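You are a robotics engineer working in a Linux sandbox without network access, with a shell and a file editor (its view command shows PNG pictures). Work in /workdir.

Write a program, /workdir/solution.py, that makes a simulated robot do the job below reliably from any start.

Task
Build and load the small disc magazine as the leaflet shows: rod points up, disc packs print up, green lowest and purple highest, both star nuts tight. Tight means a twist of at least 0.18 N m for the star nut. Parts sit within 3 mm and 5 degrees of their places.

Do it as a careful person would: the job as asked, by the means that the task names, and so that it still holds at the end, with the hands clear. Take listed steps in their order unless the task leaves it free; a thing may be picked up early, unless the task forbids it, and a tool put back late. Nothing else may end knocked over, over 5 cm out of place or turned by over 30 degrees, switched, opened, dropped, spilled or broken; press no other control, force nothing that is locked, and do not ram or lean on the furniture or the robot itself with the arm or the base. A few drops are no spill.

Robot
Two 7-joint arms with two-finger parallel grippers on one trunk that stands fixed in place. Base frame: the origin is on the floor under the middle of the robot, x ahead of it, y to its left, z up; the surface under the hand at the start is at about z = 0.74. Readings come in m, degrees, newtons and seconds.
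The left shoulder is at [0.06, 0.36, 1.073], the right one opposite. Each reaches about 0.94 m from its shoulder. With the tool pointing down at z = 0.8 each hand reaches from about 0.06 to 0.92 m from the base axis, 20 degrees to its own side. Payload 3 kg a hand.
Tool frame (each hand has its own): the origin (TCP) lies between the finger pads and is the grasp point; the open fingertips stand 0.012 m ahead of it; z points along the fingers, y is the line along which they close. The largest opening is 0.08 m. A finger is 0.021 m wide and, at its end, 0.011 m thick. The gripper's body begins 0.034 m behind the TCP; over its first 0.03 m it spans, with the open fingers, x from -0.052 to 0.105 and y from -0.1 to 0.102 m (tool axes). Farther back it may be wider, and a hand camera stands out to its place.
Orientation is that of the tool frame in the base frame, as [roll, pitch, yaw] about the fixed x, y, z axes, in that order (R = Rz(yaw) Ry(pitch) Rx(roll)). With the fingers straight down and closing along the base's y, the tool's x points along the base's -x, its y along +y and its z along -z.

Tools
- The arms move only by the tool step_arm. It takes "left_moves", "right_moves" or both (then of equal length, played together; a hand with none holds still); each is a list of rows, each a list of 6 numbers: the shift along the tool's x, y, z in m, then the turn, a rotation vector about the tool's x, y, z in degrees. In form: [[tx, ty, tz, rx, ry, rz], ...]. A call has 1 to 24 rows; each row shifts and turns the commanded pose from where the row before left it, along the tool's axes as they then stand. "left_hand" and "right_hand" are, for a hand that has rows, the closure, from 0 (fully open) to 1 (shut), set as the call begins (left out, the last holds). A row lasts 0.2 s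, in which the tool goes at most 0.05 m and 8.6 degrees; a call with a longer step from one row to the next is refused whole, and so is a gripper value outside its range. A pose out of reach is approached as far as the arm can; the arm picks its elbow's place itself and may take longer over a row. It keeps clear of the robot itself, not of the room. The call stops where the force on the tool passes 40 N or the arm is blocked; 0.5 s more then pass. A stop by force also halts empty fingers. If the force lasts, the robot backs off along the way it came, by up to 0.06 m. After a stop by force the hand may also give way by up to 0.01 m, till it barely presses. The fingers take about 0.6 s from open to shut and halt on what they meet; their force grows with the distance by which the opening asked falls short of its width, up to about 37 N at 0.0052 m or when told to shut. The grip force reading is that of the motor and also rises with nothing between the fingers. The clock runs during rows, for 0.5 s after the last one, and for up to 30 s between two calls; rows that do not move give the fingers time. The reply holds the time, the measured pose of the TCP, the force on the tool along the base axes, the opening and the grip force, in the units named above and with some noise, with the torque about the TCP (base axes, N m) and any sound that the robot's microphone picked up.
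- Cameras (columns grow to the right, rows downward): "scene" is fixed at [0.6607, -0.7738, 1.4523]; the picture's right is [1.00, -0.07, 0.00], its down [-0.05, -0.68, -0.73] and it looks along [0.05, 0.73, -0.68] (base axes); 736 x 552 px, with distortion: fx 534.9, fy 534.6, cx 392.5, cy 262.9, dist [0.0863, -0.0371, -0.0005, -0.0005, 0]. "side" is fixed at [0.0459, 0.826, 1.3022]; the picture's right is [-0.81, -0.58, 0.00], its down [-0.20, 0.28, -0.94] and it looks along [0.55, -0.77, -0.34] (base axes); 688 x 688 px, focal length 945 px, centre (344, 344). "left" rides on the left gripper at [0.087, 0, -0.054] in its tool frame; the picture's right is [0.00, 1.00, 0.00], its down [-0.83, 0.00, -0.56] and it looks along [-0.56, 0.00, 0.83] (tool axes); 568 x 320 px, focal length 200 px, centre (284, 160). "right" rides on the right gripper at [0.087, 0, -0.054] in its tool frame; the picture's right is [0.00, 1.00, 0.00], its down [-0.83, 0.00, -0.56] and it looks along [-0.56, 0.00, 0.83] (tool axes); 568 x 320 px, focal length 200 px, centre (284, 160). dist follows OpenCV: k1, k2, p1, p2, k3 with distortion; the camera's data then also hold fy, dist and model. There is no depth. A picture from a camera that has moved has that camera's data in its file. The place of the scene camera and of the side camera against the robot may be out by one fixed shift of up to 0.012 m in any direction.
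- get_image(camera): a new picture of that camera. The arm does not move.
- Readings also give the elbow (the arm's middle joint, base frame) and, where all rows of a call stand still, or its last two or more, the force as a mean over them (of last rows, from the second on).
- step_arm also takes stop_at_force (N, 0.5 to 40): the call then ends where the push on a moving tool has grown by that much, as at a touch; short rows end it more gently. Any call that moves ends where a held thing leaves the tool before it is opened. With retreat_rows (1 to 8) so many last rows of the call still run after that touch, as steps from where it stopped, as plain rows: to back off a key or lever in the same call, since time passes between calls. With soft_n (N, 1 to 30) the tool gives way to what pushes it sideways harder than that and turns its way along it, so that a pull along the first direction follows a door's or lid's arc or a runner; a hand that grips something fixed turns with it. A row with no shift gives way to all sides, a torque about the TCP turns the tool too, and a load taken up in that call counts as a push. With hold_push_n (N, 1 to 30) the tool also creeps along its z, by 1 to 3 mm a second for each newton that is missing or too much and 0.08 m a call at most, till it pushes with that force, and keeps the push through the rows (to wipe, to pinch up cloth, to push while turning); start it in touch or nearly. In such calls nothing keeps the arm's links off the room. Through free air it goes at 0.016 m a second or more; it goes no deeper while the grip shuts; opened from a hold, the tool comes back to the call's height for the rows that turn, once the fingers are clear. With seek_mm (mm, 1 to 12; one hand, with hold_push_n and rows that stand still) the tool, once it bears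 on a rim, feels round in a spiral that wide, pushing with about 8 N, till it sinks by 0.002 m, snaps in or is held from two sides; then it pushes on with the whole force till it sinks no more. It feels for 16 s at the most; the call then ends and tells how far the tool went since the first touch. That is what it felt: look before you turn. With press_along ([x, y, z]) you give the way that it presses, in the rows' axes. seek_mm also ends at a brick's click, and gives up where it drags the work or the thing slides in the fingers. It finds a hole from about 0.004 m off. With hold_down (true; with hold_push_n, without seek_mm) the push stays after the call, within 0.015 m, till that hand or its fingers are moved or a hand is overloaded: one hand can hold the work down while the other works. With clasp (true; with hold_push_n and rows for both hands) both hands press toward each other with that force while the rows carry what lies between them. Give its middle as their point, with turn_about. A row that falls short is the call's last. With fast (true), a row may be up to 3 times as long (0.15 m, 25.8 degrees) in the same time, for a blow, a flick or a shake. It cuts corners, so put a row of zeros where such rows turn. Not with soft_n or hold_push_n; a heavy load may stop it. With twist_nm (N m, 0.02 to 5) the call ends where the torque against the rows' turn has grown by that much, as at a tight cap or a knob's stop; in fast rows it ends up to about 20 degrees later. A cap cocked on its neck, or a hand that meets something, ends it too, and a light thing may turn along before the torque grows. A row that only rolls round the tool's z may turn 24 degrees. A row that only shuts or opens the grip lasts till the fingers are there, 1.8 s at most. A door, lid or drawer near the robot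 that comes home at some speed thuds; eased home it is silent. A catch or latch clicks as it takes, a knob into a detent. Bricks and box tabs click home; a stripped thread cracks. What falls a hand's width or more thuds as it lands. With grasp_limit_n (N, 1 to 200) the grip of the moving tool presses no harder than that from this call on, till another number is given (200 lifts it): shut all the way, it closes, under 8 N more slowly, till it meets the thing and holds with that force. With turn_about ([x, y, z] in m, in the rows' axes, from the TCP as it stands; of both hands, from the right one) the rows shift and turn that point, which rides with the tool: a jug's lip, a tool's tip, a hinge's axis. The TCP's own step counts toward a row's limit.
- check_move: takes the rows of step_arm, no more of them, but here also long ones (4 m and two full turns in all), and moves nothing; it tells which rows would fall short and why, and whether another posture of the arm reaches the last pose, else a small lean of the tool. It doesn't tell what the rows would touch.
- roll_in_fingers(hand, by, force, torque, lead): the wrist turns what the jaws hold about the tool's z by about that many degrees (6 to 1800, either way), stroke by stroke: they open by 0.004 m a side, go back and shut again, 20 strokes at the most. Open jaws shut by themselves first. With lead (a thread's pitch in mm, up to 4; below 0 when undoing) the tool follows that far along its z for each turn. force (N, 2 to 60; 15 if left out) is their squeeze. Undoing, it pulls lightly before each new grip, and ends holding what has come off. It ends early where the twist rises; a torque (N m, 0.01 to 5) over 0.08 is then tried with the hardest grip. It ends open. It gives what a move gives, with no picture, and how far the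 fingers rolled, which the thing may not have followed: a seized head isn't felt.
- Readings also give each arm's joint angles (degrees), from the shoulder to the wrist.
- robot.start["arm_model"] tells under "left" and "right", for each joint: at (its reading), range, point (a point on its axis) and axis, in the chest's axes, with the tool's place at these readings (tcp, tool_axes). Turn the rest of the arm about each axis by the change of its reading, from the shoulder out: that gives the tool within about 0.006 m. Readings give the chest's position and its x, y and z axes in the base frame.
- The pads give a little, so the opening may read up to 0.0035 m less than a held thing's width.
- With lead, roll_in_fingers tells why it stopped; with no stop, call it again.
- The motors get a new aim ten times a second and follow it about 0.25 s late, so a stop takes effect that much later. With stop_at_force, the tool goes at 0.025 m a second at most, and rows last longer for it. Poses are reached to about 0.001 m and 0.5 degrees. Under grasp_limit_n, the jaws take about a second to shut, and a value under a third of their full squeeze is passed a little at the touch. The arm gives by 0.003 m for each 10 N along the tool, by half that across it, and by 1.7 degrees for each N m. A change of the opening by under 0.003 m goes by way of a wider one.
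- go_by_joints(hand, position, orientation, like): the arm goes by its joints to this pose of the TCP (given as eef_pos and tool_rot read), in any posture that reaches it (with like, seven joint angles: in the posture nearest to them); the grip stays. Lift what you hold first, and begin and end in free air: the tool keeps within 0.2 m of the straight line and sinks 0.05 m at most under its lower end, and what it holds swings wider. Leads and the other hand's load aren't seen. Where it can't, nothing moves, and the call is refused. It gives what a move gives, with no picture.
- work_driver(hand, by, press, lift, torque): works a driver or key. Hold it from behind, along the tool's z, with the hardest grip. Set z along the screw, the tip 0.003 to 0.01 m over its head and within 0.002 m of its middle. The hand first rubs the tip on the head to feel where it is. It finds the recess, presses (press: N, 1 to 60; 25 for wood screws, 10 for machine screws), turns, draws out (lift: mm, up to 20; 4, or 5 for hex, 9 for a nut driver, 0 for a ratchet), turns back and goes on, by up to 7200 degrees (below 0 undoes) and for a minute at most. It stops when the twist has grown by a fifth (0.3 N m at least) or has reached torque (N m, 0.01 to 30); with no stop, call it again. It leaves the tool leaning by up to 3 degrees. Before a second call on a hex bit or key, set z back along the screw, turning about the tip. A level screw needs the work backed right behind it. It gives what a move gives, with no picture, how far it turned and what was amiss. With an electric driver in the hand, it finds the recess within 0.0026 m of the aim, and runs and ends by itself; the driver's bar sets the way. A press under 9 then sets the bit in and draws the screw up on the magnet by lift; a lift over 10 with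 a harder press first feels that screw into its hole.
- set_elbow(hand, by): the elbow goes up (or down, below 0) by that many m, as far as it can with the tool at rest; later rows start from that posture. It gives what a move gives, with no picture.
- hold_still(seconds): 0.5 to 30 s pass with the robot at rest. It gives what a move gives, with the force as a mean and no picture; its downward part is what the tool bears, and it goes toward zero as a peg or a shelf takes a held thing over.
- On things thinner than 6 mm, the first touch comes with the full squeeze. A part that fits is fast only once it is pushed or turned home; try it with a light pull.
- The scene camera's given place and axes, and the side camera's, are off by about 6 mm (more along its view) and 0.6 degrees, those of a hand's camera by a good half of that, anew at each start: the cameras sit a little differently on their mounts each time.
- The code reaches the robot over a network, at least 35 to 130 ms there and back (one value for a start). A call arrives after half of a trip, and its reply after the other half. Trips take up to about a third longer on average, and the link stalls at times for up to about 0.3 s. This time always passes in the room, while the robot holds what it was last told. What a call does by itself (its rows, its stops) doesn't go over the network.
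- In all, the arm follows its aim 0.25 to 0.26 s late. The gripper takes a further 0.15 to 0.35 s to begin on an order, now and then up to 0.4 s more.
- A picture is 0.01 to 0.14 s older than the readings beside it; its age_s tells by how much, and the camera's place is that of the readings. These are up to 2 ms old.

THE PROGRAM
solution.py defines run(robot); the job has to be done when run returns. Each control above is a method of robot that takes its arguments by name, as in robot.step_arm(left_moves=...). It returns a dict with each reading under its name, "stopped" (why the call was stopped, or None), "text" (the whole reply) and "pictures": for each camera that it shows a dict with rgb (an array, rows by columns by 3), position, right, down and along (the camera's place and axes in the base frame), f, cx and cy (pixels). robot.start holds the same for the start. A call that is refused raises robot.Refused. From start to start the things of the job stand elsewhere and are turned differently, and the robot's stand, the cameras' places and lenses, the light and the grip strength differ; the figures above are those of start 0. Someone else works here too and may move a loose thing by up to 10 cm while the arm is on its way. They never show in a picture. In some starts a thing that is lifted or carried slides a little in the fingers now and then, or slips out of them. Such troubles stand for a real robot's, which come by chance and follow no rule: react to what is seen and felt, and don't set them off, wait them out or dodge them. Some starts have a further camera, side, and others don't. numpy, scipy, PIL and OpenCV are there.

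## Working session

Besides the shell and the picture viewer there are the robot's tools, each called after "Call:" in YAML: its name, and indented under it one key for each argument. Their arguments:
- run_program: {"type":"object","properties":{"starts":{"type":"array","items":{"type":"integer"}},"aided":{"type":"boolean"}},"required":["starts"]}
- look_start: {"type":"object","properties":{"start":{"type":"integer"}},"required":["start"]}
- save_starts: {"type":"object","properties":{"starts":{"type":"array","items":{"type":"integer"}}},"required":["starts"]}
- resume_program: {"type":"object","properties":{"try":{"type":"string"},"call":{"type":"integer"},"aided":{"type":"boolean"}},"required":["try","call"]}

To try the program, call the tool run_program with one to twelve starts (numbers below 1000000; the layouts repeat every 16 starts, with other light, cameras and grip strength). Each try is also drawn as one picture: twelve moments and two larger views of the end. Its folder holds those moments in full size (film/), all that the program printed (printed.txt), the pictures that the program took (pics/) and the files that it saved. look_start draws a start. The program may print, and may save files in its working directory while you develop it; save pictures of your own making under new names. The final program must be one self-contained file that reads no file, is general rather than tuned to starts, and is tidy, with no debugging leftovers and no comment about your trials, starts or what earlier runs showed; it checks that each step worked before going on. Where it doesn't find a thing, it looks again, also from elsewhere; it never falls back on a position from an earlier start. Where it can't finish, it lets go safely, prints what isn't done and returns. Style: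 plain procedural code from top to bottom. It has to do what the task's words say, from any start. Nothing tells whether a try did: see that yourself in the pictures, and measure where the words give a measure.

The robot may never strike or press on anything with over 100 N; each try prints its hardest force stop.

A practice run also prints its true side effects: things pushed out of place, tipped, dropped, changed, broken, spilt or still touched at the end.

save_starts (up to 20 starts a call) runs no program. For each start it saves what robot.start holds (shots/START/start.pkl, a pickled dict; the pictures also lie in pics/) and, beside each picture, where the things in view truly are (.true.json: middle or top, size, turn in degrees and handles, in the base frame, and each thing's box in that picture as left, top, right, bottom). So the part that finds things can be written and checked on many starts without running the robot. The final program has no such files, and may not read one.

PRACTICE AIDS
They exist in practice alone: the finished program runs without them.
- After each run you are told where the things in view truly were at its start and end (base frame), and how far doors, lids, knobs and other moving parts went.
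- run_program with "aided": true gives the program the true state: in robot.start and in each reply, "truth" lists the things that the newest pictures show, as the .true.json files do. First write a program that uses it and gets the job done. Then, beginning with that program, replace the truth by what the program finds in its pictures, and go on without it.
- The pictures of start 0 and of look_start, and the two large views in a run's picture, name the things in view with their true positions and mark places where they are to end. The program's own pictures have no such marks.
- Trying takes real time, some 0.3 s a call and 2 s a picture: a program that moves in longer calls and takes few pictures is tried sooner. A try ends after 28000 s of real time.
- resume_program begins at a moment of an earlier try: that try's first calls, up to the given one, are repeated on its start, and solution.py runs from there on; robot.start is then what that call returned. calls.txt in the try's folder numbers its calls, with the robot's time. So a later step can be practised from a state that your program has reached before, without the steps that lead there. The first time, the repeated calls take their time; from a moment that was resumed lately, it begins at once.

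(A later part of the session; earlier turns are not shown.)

Call:
run_program:
  starts: [112,113,114,115,116,117,118,119,120,121,122,123]
  aided: true

```text
start 112: the program ran to its end; ended at 680 s after 287 calls; force stops 0; side effects: none; picture: runs/025_start112/film.png
truly, at the start (base frame, m): lift cylinder middle [0.653, 0.13, 0.764], turned 120.0 degrees; lift plate middle [0.643, 0.06, 0.747], turned -76.0 degrees; guide rod middle [0.795, 0.247, 0.801], turned -53.0 degrees; guide rod middle [0.822, 0.21, 0.801], turned -53.0 degrees; guide rod middle [0.85, 0.174, 0.801], turned -53.0 degrees; guide rod middle [0.878, 0.137, 0.801], turned -53.0 degrees; fine disc pack middle [0.66, -0.191, 0.747], turned -25.0 degrees; medium disc pack middle [0.787, -0.256, 0.747], turned -148.0 degrees; coarse disc pack middle [0.693, -0.297, 0.747], turned -18.0 degrees; ring plate middle [0.757, -0.409, 0.745], turned 160.0 degrees; star nut middle [0.747, -0.152, 0.749], turned -12.0 degrees; star nut middle [0.867, -0.063, 0.749], turned -118.0 degrees
truly, at the end (base frame, m): lift cylinder middle [0.73, -0.03, 0.772], turned 99.0 degrees; lift plate middle [0.73, -0.03, 0.792], turned -114.0 degrees; guide rod middle [0.946, -0.114, 0.745], turned -44.0 degrees; guide rod middle [0.822, 0.21, 0.801], turned -53.0 degrees; guide rod middle [0.85, 0.174, 0.801], turned -53.0 degrees; guide rod middle [0.878, 0.137, 0.801], turned -53.0 degrees; fine disc pack middle [0.66, -0.191, 0.747], turned -25.0 degrees; medium disc pack middle [0.787, -0.256, 0.747], turned -148.0 degrees; coarse disc pack middle [0.693, -0.297, 0.747], turned -18.0 degrees; ring plate middle [0.757, -0.409, 0.745], turned 160.0 degrees; star nut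 middle [0.614, 0.165, 0.749], turned -7.0 degrees; star nut middle [0.6, -0.031, 0.749], turned -78.0 degrees
The plate is not seen where it should be.
The rod 4 slipped out of the fingers.
The rod 4 slipped out of the fingers.
The left arm was stopped: stopped in row 1 (left hand): the held thing left the tool; the commanded pose is now the measured one
There is no way to take the rod. Not fitted: rod, rod, rod, rod, green, red, purple, ring, nut, nut.

start 113: the program ran to its end; ended at 1196 s after 495 calls; force stops 0; side effects: none; picture: runs/025_start113/film.png
truly, at the start (base frame, m): lift cylinder middle [0.836, 0.159, 0.764], turned 126.0 degrees; lift plate middle [0.899, 0.305, 0.747], turned -134.0 degrees; guide rod middle [0.784, 0.485, 0.801], turned -88.0 degrees; guide rod middle [0.786, 0.439, 0.801], turned -88.0 degrees; guide rod middle [0.788, 0.393, 0.801], turned -88.0 degrees; guide rod middle [0.79, 0.347, 0.801], turned -88.0 degrees; fine disc pack middle [0.68, -0.105, 0.747], turned -168.0 degrees; medium disc pack middle [0.615, 0.209, 0.747], turned 50.0 degrees; coarse disc pack middle [0.665, 0.026, 0.747], turned -57.0 degrees; ring plate middle [0.819, -0.057, 0.745], turned 86.0 degrees; star nut middle [0.893, 0.152, 0.749], turned 23.0 degrees; star nut middle [0.661, 0.121, 0.749], turned 128.0 degrees; rod block middle [0.787, 0.416, 0.754], turned -88.0 degrees
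truly, at the end (base frame, m): lift cylinder middle [0.73, 0.17, 0.772], turned 49.0 degrees; lift plate middle [0.731, 0.17, 0.792], turned 101.0 degrees; guide rod middle [0.712, 0.144, 0.801], turned -96.0 degrees; guide rod middle [0.748, 0.144, 0.801], turned -146.0 degrees; guide rod middle [0.748, 0.195, 0.801], turned -99.0 degrees; guide rod middle [0.712, 0.195, 0.801], turned -175.0 degrees; fine disc pack middle [0.73, 0.169, 0.806], turned -168.0 degrees; medium disc pack middle [0.731, 0.169, 0.821], turned 25.0 degrees; coarse disc pack middle [0.731, 0.169, 0.836], turned -62.0 degrees; ring plate middle [0.73, 0.169, 0.85], turned 90.0 degrees; star nut middle [0.73, 0.118, 0.864], turned -55.0 degrees; star nut middle [0.73, 0.222, 0.864], turned 50.0 degrees; rod block middle [0.787, 0.416, 0.754], turned -88.0 degrees; worn disc middle [0.72, -0.65, 0.754], turned -50.0 degrees
The ring is not seen where it should be.
The rod 2 slipped out of the fingers.
The magazine is built and loaded.

start 114: the program ran to its end; ended at 1447 s after 567 calls; force stops 0; side effects: none; picture: runs/025_start114/film.png
truly, at the start (base frame, m): lift cylinder middle [0.564, 0.291, 0.764], turned 27.0 degrees; lift plate middle [0.689, 0.35, 0.747], turned 100.0 degrees; guide rod middle [0.797, 0.382, 0.801], turned -84.0 degrees; guide rod middle [0.802, 0.336, 0.801], turned -84.0 degrees; guide rod middle [0.806, 0.29, 0.801], turned -84.0 degrees; guide rod middle [0.811, 0.244, 0.801], turned -84.0 degrees; fine disc pack middle [0.667, -0.045, 0.747], turned -142.0 degrees; medium disc pack middle [0.644, 0.115, 0.747], turned -62.0 degrees; coarse disc pack middle [0.861, -0.24, 0.747], turned -141.0 degrees; ring plate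 middle [0.657, -0.346, 0.745], turned -109.0 degrees; star nut middle [0.716, 0.248, 0.749], turned 51.0 degrees; star nut middle [0.603, 0.044, 0.749], turned 131.0 degrees; rod block middle [0.804, 0.313, 0.754], turned -84.0 degrees
truly, at the end (base frame, m): lift cylinder middle [0.73, 0.07, 0.772], turned 166.0 degrees; lift plate middle [0.73, 0.069, 0.792], turned 30.0 degrees; guide rod middle [0.797, 0.382, 0.801], turned -84.0 degrees; guide rod middle [0.802, 0.336, 0.801], turned -84.0 degrees; guide rod middle [0.89, 0.137, 0.745], turned 179.0 degrees; guide rod middle [0.748, 0.095, 0.801], turned -95.0 degrees; fine disc pack middle [0.667, -0.045, 0.747], turned -142.0 degrees; medium disc pack middle [0.644, 0.115, 0.747], turned -62.0 degrees; coarse disc pack middle [0.861, -0.24, 0.747], turned -141.0 degrees; ring plate middle [0.657, -0.346, 0.745], turned -109.0 degrees; star nut middle [0.716, 0.248, 0.749], turned 51.0 degrees; star nut middle [0.603, 0.044, 0.749], turned 131.0 degrees; rod block middle [0.804, 0.313, 0.754], turned -84.0 degrees
The cylinder slipped out of the fingers.
The cylinder is not seen where it should be.
The cylinder slipped out of the fingers.
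The cylinder slipped out of the fingers.
The rod 2 slipped out of the fingers.
The rod 2 slipped out of the fingers.
The left arm fell short of its aim.
The left arm fell short of its aim.
The rod 2 is not seen where it should be.
The left arm was stopped: stopped in row 2 (left hand): the arm was blocked (forearm on something outside); the commanded pose is now the measured one
There is no way to take the rod. Not fitted: rod, rod, rod, green, red, purple, ring, nut, nut.

start 115: the program ran to its end; ended at 1004 s after 449 calls; force stops 2, the hardest at 40 N; side effects: none; picture: runs/025_start115/film.png
truly, at the start (base frame, m): lift cylinder middle [0.666, 0.201, 0.764], turned -70.0 degrees; lift plate middle [0.615, -0.084, 0.747], turned 40.0 degrees; guide rod middle [0.78, 0.278, 0.801], turned -64.0 degrees; guide rod middle [0.8, 0.236, 0.801], turned -64.0 degrees; guide rod middle [0.82, 0.195, 0.801], turned -64.0 degrees; guide rod middle [0.84, 0.153, 0.801], turned -64.0 degrees; fine disc pack middle [0.628, -0.198, 0.747], turned -172.0 degrees; medium disc pack middle [0.735, -0.328, 0.747], turned -122.0 degrees; coarse disc pack middle [0.849, -0.463, 0.747], turned 134.0 degrees; ring plate middle [0.864, -0.126, 0.745], turned -2.0 degrees; star nut middle [0.772, -0.235, 0.749], turned 44.0 degrees; star nut middle [0.59, -0.396, 0.749], turned -123.0 degrees
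truly, at the end (base frame, m): lift cylinder middle [0.73, -0.031, 0.772], turned -126.0 degrees; lift plate middle [0.73, -0.031, 0.792], turned -15.0 degrees; guide rod middle [0.748, -0.056, 0.801], turned -166.0 degrees; guide rod middle [0.748, -0.005, 0.801], turned -85.0 degrees; guide rod middle [0.712, -0.005, 0.801], turned -143.0 degrees; guide rod middle [0.712, -0.056, 0.801], turned -65.0 degrees; fine disc pack middle [0.731, -0.03, 0.806], turned -152.0 degrees; medium disc pack middle [0.73, -0.031, 0.821], turned -92.0 degrees; coarse disc pack middle [0.731, -0.031, 0.836], turned -158.0 degrees; ring plate middle [0.73, -0.031, 0.85], turned 90.0 degrees; star nut middle [0.73, -0.082, 0.864], turned -33.0 degrees; star nut middle [0.73, 0.022, 0.864], turned -142.0 degrees
The rod 4 slipped out of the fingers.
The left arm was stopped: stopped in row 2 (left hand): the held thing left the tool; the commanded pose is now the measured one
The magazine is built and loaded.

start 116: the program ran to its end; ended at 457 s after 188 calls; force stops 0; side effects: none; picture: runs/025_start116/film.png
truly, at the start (base frame, m): lift cylinder middle [0.599, -0.017, 0.764], turned 139.0 degrees; lift plate middle [0.805, 0.005, 0.747], turned 128.0 degrees; guide rod middle [0.702, 0.355, 0.801], turned -82.0 degrees; guide rod middle [0.709, 0.309, 0.801], turned -82.0 degrees; guide rod middle [0.716, 0.264, 0.801], turned -82.0 degrees; guide rod middle [0.722, 0.218, 0.801], turned -82.0 degrees; fine disc pack middle [0.648, -0.104, 0.747], turned 100.0 degrees; medium disc pack middle [0.654, 0.125, 0.747], turned 71.0 degrees; coarse disc pack middle [0.627, -0.232, 0.747], turned -11.0 degrees; ring plate middle [0.806, -0.177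, 0.745], turned 101.0 degrees; star nut middle [0.9, 0.094, 0.749], turned 54.0 degrees; star nut middle [0.797, 0.079, 0.749], turned -143.0 degrees; rod block middle [0.712, 0.286, 0.754], turned -82.0 degrees
truly, at the end (base frame, m): lift cylinder middle [0.73, 0.07, 0.772], turned 156.0 degrees; lift plate middle [0.73, 0.07, 0.792], turned -154.0 degrees; guide rod middle [0.702, 0.355, 0.801], turned -82.0 degrees; guide rod middle [0.709, 0.309, 0.801], turned -82.0 degrees; guide rod middle [0.716, 0.264, 0.801], turned -82.0 degrees; guide rod middle [0.952, 0.087, 0.745], turned 174.0 degrees; fine disc pack middle [0.648, -0.104, 0.747], turned 100.0 degrees; medium disc pack middle [0.654, 0.125, 0.747], turned 71.0 degrees; coarse disc pack middle [0.627, -0.232, 0.747], turned -11.0 degrees; ring plate middle [0.806, -0.177, 0.745], turned 101.0 degrees; star nut middle [0.974, 0.085, 0.749], turned 38.0 degrees; star nut middle [0.6, 0.029, 0.749], turned 148.0 degrees; rod block middle [0.712, 0.286, 0.754], turned -82.0 degrees
The rod 1 slipped out of the fingers.
There is no way to take the rod. Not fitted: rod, rod, rod, rod, green, red, purple, ring, nut, nut.

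start 117: the program ran to its end; ended at 1139 s after 575 calls; force stops 0; side effects: none; picture: runs/025_start117/film.png
truly, at the start (base frame, m): lift cylinder middle [0.569, 0.0, 0.764], turned -112.0 degrees; lift plate middle [0.676, 0.235, 0.747], turned 7.0 degrees; guide rod middle [0.885, 0.366, 0.801], turned -120.0 degrees; guide rod middle [0.863, 0.326, 0.801], turned -120.0 degrees; guide rod middle [0.84, 0.287, 0.801], turned -120.0 degrees; guide rod middle [0.817, 0.247, 0.801], turned -120.0 degrees; fine disc pack middle [0.592, -0.268, 0.747], turned 141.0 degrees; medium disc pack middle [0.562, 0.188, 0.747], turned 134.0 degrees; coarse disc pack middle [0.823, -0.063, 0.747], turned 98.0 degrees; ring plate middle [0.652, -0.033, 0.745], turned 103.0 degrees; star nut middle [0.618, 0.111, 0.749], turned -114.0 degrees; star nut middle [0.795, -0.158, 0.749], turned -108.0 degrees; rod block middle [0.851, 0.306, 0.754], turned -120.0 degrees
truly, at the end (base frame, m): lift cylinder middle [0.73, 0.07, 0.772], turned -158.0 degrees; lift plate middle [0.73, 0.07, 0.792], turned -40.0 degrees; guide rod middle [0.719, 0.221, 0.745], turned -103.0 degrees; guide rod middle [0.712, 0.095, 0.801], turned 140.0 degrees; guide rod middle [0.748, 0.044, 0.801], turned -161.0 degrees; guide rod middle [0.748, 0.095, 0.801], turned -121.0 degrees; fine disc pack middle [0.592, -0.268, 0.747], turned 141.0 degrees; medium disc pack middle [0.562, 0.188, 0.747], turned 134.0 degrees; coarse disc pack middle [0.823, -0.063, 0.747], turned 98.0 degrees; ring plate middle [0.615, 0.315, 0.745], turned 120.0 degrees; star nut middle [0.618, 0.111, 0.749], turned -114.0 degrees; star nut middle [0.795, -0.158, 0.749], turned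 -108.0 degrees
The block is not seen where it should be.
The rod 1 slipped out of the fingers.
The rod 4 slipped out of the fingers.
Too many tries went wrong. Not fitted: rod, green, red, purple, ring, nut, nut.

start 118: the program ran to its end; ended at 934 s after 374 calls; force stops 0; side effects: none; picture: runs/025_start118/film.png
truly, at the start (base frame, m): lift cylinder middle [0.764, 0.231, 0.764], turned 173.0 degrees; lift plate middle [0.717, 0.138, 0.747], turned 137.0 degrees; guide rod middle [0.855, 0.226, 0.801], turned -97.0 degrees; guide rod middle [0.85, 0.18, 0.801], turned -97.0 degrees; guide rod middle [0.845, 0.135, 0.801], turned -97.0 degrees; guide rod middle [0.84, 0.089, 0.801], turned -97.0 degrees; fine disc pack middle [0.738, -0.33, 0.747], turned 120.0 degrees; medium disc pack middle [0.664, -0.306, 0.747], turned -90.0 degrees; coarse disc pack middle [0.722, -0.422, 0.747], turned 60.0 degrees; ring plate middle [0.654, -0.138, 0.745], turned -64.0 degrees; star nut middle [0.811, -0.142, 0.749], turned -73.0 degrees; star nut middle [0.752, -0.166, 0.749], turned 88.0 degrees; rod block middle [0.847, 0.157, 0.754], turned -97.0 degrees
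truly, at the end (base frame, m): lift cylinder middle [0.73, -0.03, 0.772], turned 109.0 degrees; lift plate middle [0.73, -0.03, 0.792], turned 89.0 degrees; guide rod middle [0.748, -0.005, 0.801], turned -130.0 degrees; guide rod middle [0.748, -0.056, 0.801], turned -154.0 degrees; guide rod middle [0.712, -0.005, 0.801], turned -77.0 degrees; guide rod middle [0.803, 0.047, 0.793], turned -100.0 degrees; fine disc pack middle [0.738, -0.33, 0.747], turned 120.0 degrees; medium disc pack middle [0.664, -0.306, 0.747], turned -90.0 degrees; coarse disc pack middle [0.722, -0.422, 0.747], turned 60.0 degrees; ring plate middle [0.659, 0.196, 0.745], turned -90.0 degrees; star nut middle [0.811, -0.142, 0.749], turned -73.0 degrees; star nut middle [0.752, -0.166, 0.749], turned 88.0 degrees
The rod 2 slipped out of the fingers.
The rod 1 slipped out of the fingers.
The rod 1 is not found. Not fitted: rod, green, red, purple, ring, nut, nut.

start 119: the program ran to its end; ended at 695 s after 310 calls; force stops 0; side effects: none; picture: runs/025_start119/film.png
truly, at the start (base frame, m): lift cylinder middle [0.798, -0.074, 0.764], turned -152.0 degrees; lift plate middle [0.718, 0.069, 0.747], turned -56.0 degrees; guide rod middle [0.84, 0.168, 0.801], turned -97.0 degrees; guide rod middle [0.834, 0.122, 0.801], turned -97.0 degrees; guide rod middle [0.828, 0.077, 0.801], turned -97.0 degrees; guide rod middle [0.822, 0.031, 0.801], turned -97.0 degrees; fine disc pack middle [0.634, -0.084, 0.747], turned 1.0 degrees; medium disc pack middle [0.839, -0.342, 0.747], turned -15.0 degrees; coarse disc pack middle [0.612, -0.314, 0.747], turned 24.0 degrees; ring plate middle [0.67, -0.539, 0.745], turned 139.0 degrees; star nut middle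 [0.692, -0.346, 0.749], turned 53.0 degrees; star nut middle [0.791, -0.416, 0.749], turned 50.0 degrees; rod block middle [0.831, 0.099, 0.754], turned -97.0 degrees
truly, at the end (base frame, m): lift cylinder middle [0.73, -0.13, 0.772], turned -78.0 degrees; lift plate middle [0.73, -0.13, 0.792], turned -11.0 degrees; guide rod middle [0.712, -0.105, 0.801], turned -20.0 degrees; guide rod middle [0.748, -0.105, 0.801], turned -70.0 degrees; guide rod middle [0.777, -0.024, 0.793], turned -96.0 degrees; guide rod middle [0.748, -0.156, 0.801], turned -35.0 degrees; fine disc pack middle [0.634, -0.084, 0.747], turned 1.0 degrees; medium disc pack middle [0.839, -0.342, 0.747], turned -15.0 degrees; coarse disc pack middle [0.612, -0.314, 0.747], turned 24.0 degrees; ring plate middle [0.67, -0.539, 0.745], turned 139.0 degrees; star nut middle [0.692, -0.346, 0.749], turned 53.0 degrees; star nut middle [0.791, -0.416, 0.749], turned 50.0 degrees
The rod 2 slipped out of the fingers.
The rod 2 is not found. Not fitted: rod, green, red, purple, ring, nut, nut.

start 120: the program ran to its end; ended at 508 s after 255 calls; force stops 0; side effects: none; picture: runs/025_start120/film.png
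truly, at the start (base frame, m): lift cylinder middle [0.641, 0.148, 0.764], turned -149.0 degrees; lift plate middle [0.594, 0.229, 0.747], turned 129.0 degrees; guide rod middle [0.809, 0.264, 0.801], turned -59.0 degrees; guide rod middle [0.832, 0.225, 0.801], turned -59.0 degrees; guide rod middle [0.856, 0.185, 0.801], turned -59.0 degrees; guide rod middle [0.879, 0.146, 0.801], turned -59.0 degrees; fine disc pack middle [0.655, -0.04, 0.747], turned 138.0 degrees; medium disc pack middle [0.697, -0.312, 0.747], turned -30.0 degrees; coarse disc pack middle [0.887, -0.413, 0.747], turned 2.0 degrees; ring plate middle [0.83, -0.155, 0.745], turned 30.0 degrees; star nut middle [0.685, -0.136, 0.749], turned 36.0 degrees; star nut middle [0.852, 0.063, 0.749], turned -138.0 degrees; rod block middle [0.844, 0.205, 0.754], turned -59.0 degrees
truly, at the end (base frame, m): lift cylinder middle [0.73, -0.03, 0.772], turned -145.0 degrees; lift plate middle [0.729, -0.03, 0.792], turned 75.0 degrees; guide rod middle [0.748, -0.005, 0.801], turned -80.0 degrees; guide rod middle [0.868, 0.02, 0.745], turned -89.0 degrees; guide rod middle [0.856, 0.185, 0.801], turned -59.0 degrees; guide rod middle [0.879, 0.146, 0.801], turned -59.0 degrees; fine disc pack middle [0.785, -0.271, 0.747], turned -179.0 degrees; medium disc pack middle [0.697, -0.312, 0.747], turned -30.0 degrees; coarse disc pack middle [0.887, -0.413, 0.747], turned 2.0 degrees; ring plate middle [0.83, -0.155, 0.745], turned 30.0 degrees; star nut middle [0.616, 0.104, 0.749], turned 60.0 degrees; star nut middle [0.661, 0.346, 0.749], turned -7.0 degrees
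The green slipped out of the fingers.
The rod 3 slipped out of the fingers.
There is no way to take the rod. Not fitted: rod, rod, rod, green, red, purple, ring, nut, nut.

start 121: the program ran to its end; ended at 1461 s after 634 calls; force stops 0; side effects: none; picture: runs/025_start121/film.png
truly, at the start (base frame, m): lift cylinder middle [0.693, 0.234, 0.764], turned 72.0 degrees; lift plate middle [0.594, -0.037, 0.747], turned 134.0 degrees; guide rod middle [0.763, 0.144, 0.801], turned -108.0 degrees; guide rod middle [0.749, 0.1, 0.801], turned -108.0 degrees; guide rod middle [0.735, 0.056, 0.801], turned -108.0 degrees; guide rod middle [0.721, 0.012, 0.801], turned -108.0 degrees; fine disc pack middle [0.675, -0.268, 0.747], turned -133.0 degrees; medium disc pack middle [0.8, -0.396, 0.747], turned -76.0 degrees; coarse disc pack middle [0.739, -0.529, 0.747], turned 22.0 degrees; ring plate middle [0.858, -0.166, 0.745], turned 118.0 degrees; star nut middle [0.891, -0.415, 0.749], turned 178.0 degrees; star nut middle [0.589, -0.543, 0.749], turned -34.0 degrees; rod block middle [0.742, 0.078, 0.754], turned -108.0 degrees
truly, at the end (base frame, m): lift cylinder middle [0.73, -0.13, 0.772], turned 73.0 degrees; lift plate middle [0.73, -0.13, 0.792], turned 123.0 degrees; guide rod middle [0.712, -0.156, 0.801], turned -95.0 degrees; guide rod middle [0.712, -0.105, 0.801], turned -100.0 degrees; guide rod middle [0.748, -0.156, 0.801], turned -112.0 degrees; guide rod middle [0.748, -0.105, 0.801], turned -85.0 degrees; fine disc pack middle [0.729, -0.13, 0.806], turned -103.0 degrees; medium disc pack middle [0.73, -0.13, 0.821], turned -37.0 degrees; coarse disc pack middle [0.73, -0.129, 0.836], turned 72.0 degrees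; ring plate middle [0.73, -0.13, 0.85], turned 90.0 degrees; star nut middle [0.73, -0.078, 0.864], turned -132.0 degrees; star nut middle [0.73, -0.182, 0.864], turned -26.0 degrees
The cylinder slipped out of the fingers.
The left arm was stopped: stopped in row 2 (left hand): the held thing left the tool; the commanded pose is now the measured one
The ring slipped out of the fingers.
The green slipped out of the fingers.
The magazine is built and loaded.

start 122: the program ran to its end; ended at 1810 s after 736 calls; force stops 0; side effects: none; picture: runs/025_start122/film.png
truly, at the start (base frame, m): lift cylinder middle [0.865, 0.229, 0.764], turned -98.0 degrees; lift plate middle [0.663, 0.319, 0.747], turned 59.0 degrees; guide rod middle [0.799, 0.311, 0.801], turned -91.0 degrees; guide rod middle [0.799, 0.265, 0.801], turned -91.0 degrees; guide rod middle [0.798, 0.219, 0.801], turned -91.0 degrees; guide rod middle [0.797, 0.173, 0.801], turned -91.0 degrees; fine disc pack middle [0.773, -0.236, 0.747], turned -36.0 degrees; medium disc pack middle [0.603, 0.1, 0.747], turned 126.0 degrees; coarse disc pack middle [0.598, -0.433, 0.747], turned 131.0 degrees; ring plate middle [0.662, -0.137, 0.745], turned 97.0 degrees; star nut middle [0.633, -0.025, 0.749], turned -115.0 degrees; star nut middle [0.848, -0.241, 0.749], turned -56.0 degrees; rod block middle [0.798, 0.242, 0.754], turned -91.0 degrees
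truly, at the end (base frame, m): lift cylinder middle [0.73, 0.02, 0.772], turned -157.0 degrees; lift plate middle [0.73, 0.02, 0.792], turned 45.0 degrees; guide rod middle [0.712, -0.006, 0.801], turned -79.0 degrees; guide rod middle [0.748, -0.006, 0.801], turned -75.0 degrees; guide rod middle [0.748, 0.045, 0.801], turned -105.0 degrees; guide rod middle [0.712, 0.045, 0.801], turned -165.0 degrees; fine disc pack middle [0.73, 0.021, 0.806], turned -12.0 degrees; medium disc pack middle [0.73, 0.019, 0.821], turned 121.0 degrees; coarse disc pack middle [0.731, 0.02, 0.836], turned 176.0 degrees; ring plate middle [0.73, 0.019, 0.85], turned 90.0 degrees; star nut middle [0.73, 0.072, 0.864], turned -177.0 degrees; star nut middle [0.73, -0.032, 0.864], turned -61.0 degrees
The rod 3 slipped out of the fingers.
The fingers did not get hold of the nut 1.
The nut 1 is not seen where it should be.
The nut 1 does not get tight.
The nut 1 slipped out of the fingers.
The nut 1 slipped out of the fingers.
The nut 1 slipped out of the fingers.
The nut 1 slipped out of the fingers.
The nut 1 slipped out of the fingers.
The nut 1 slipped out of the fingers.
The left arm was stopped: stopped in row 1 (left hand): the held thing left the tool; the commanded pose is now the measured one
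The nut 1 slipped out of the fingers.
The nut 1 slipped out of the fingers.
The left arm was stopped: stopped in row 1 (left hand): the held thing left the tool; the commanded pose is now the measured one
The nut 1 slipped out of the fingers.
The nut 1 slipped out of the fingers.
Too many tries went wrong. Not fitted: nut.

start 123: the program ran to its end; ended at 1288 s after 593 calls; force stops 0; side effects: none; picture: runs/025_start123/film.png
truly, at the start (base frame, m): lift cylinder middle [0.638, 0.148, 0.764], turned 107.0 degrees; lift plate middle [0.599, 0.285, 0.747], turned -155.0 degrees; guide rod middle [0.827, 0.272, 0.801], turned -120.0 degrees; guide rod middle [0.804, 0.232, 0.801], turned -120.0 degrees; guide rod middle [0.781, 0.192, 0.801], turned -120.0 degrees; guide rod middle [0.758, 0.152, 0.801], turned -120.0 degrees; fine disc pack middle [0.862, -0.334, 0.747], turned -34.0 degrees; medium disc pack middle [0.753, -0.118, 0.747], turned 8.0 degrees; coarse disc pack middle [0.598, -0.009, 0.747], turned -39.0 degrees; ring plate middle [0.886, -0.111, 0.745], turned 61.0 degrees; star nut middle [0.807, 0.06, 0.749], turned -164.0 degrees; star nut middle [0.88, 0.062, 0.749], turned -149.0 degrees; rod block middle [0.793, 0.212, 0.754], turned -120.0 degrees
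truly, at the end (base frame, m): lift cylinder middle [0.73, 0.02, 0.772], turned 89.0 degrees; lift plate middle [0.73, 0.02, 0.792], turned -160.0 degrees; guide rod middle [0.712, 0.045, 0.801], turned 149.0 degrees; guide rod middle [0.748, 0.045, 0.801], turned -134.0 degrees; guide rod middle [0.712, -0.006, 0.801], turned -105.0 degrees; guide rod middle [0.748, -0.006, 0.801], turned -32.0 degrees; fine disc pack middle [0.728, 0.02, 0.806], turned 30.0 degrees; medium disc pack middle [0.73, 0.02, 0.821], turned 17.0 degrees; coarse disc pack middle [0.73, 0.02, 0.836], turned -23.0 degrees; ring plate middle [0.73, 0.02, 0.85], turned 90.0 degrees; star nut middle [0.73, 0.072, 0.864], turned -57.0 degrees; star nut middle [0.73, -0.032, 0.864], turned -40.0 degrees
The rod 1 slipped out of the fingers.
The rod 4 slipped out of the fingers.
The magazine is built and loaded.
```

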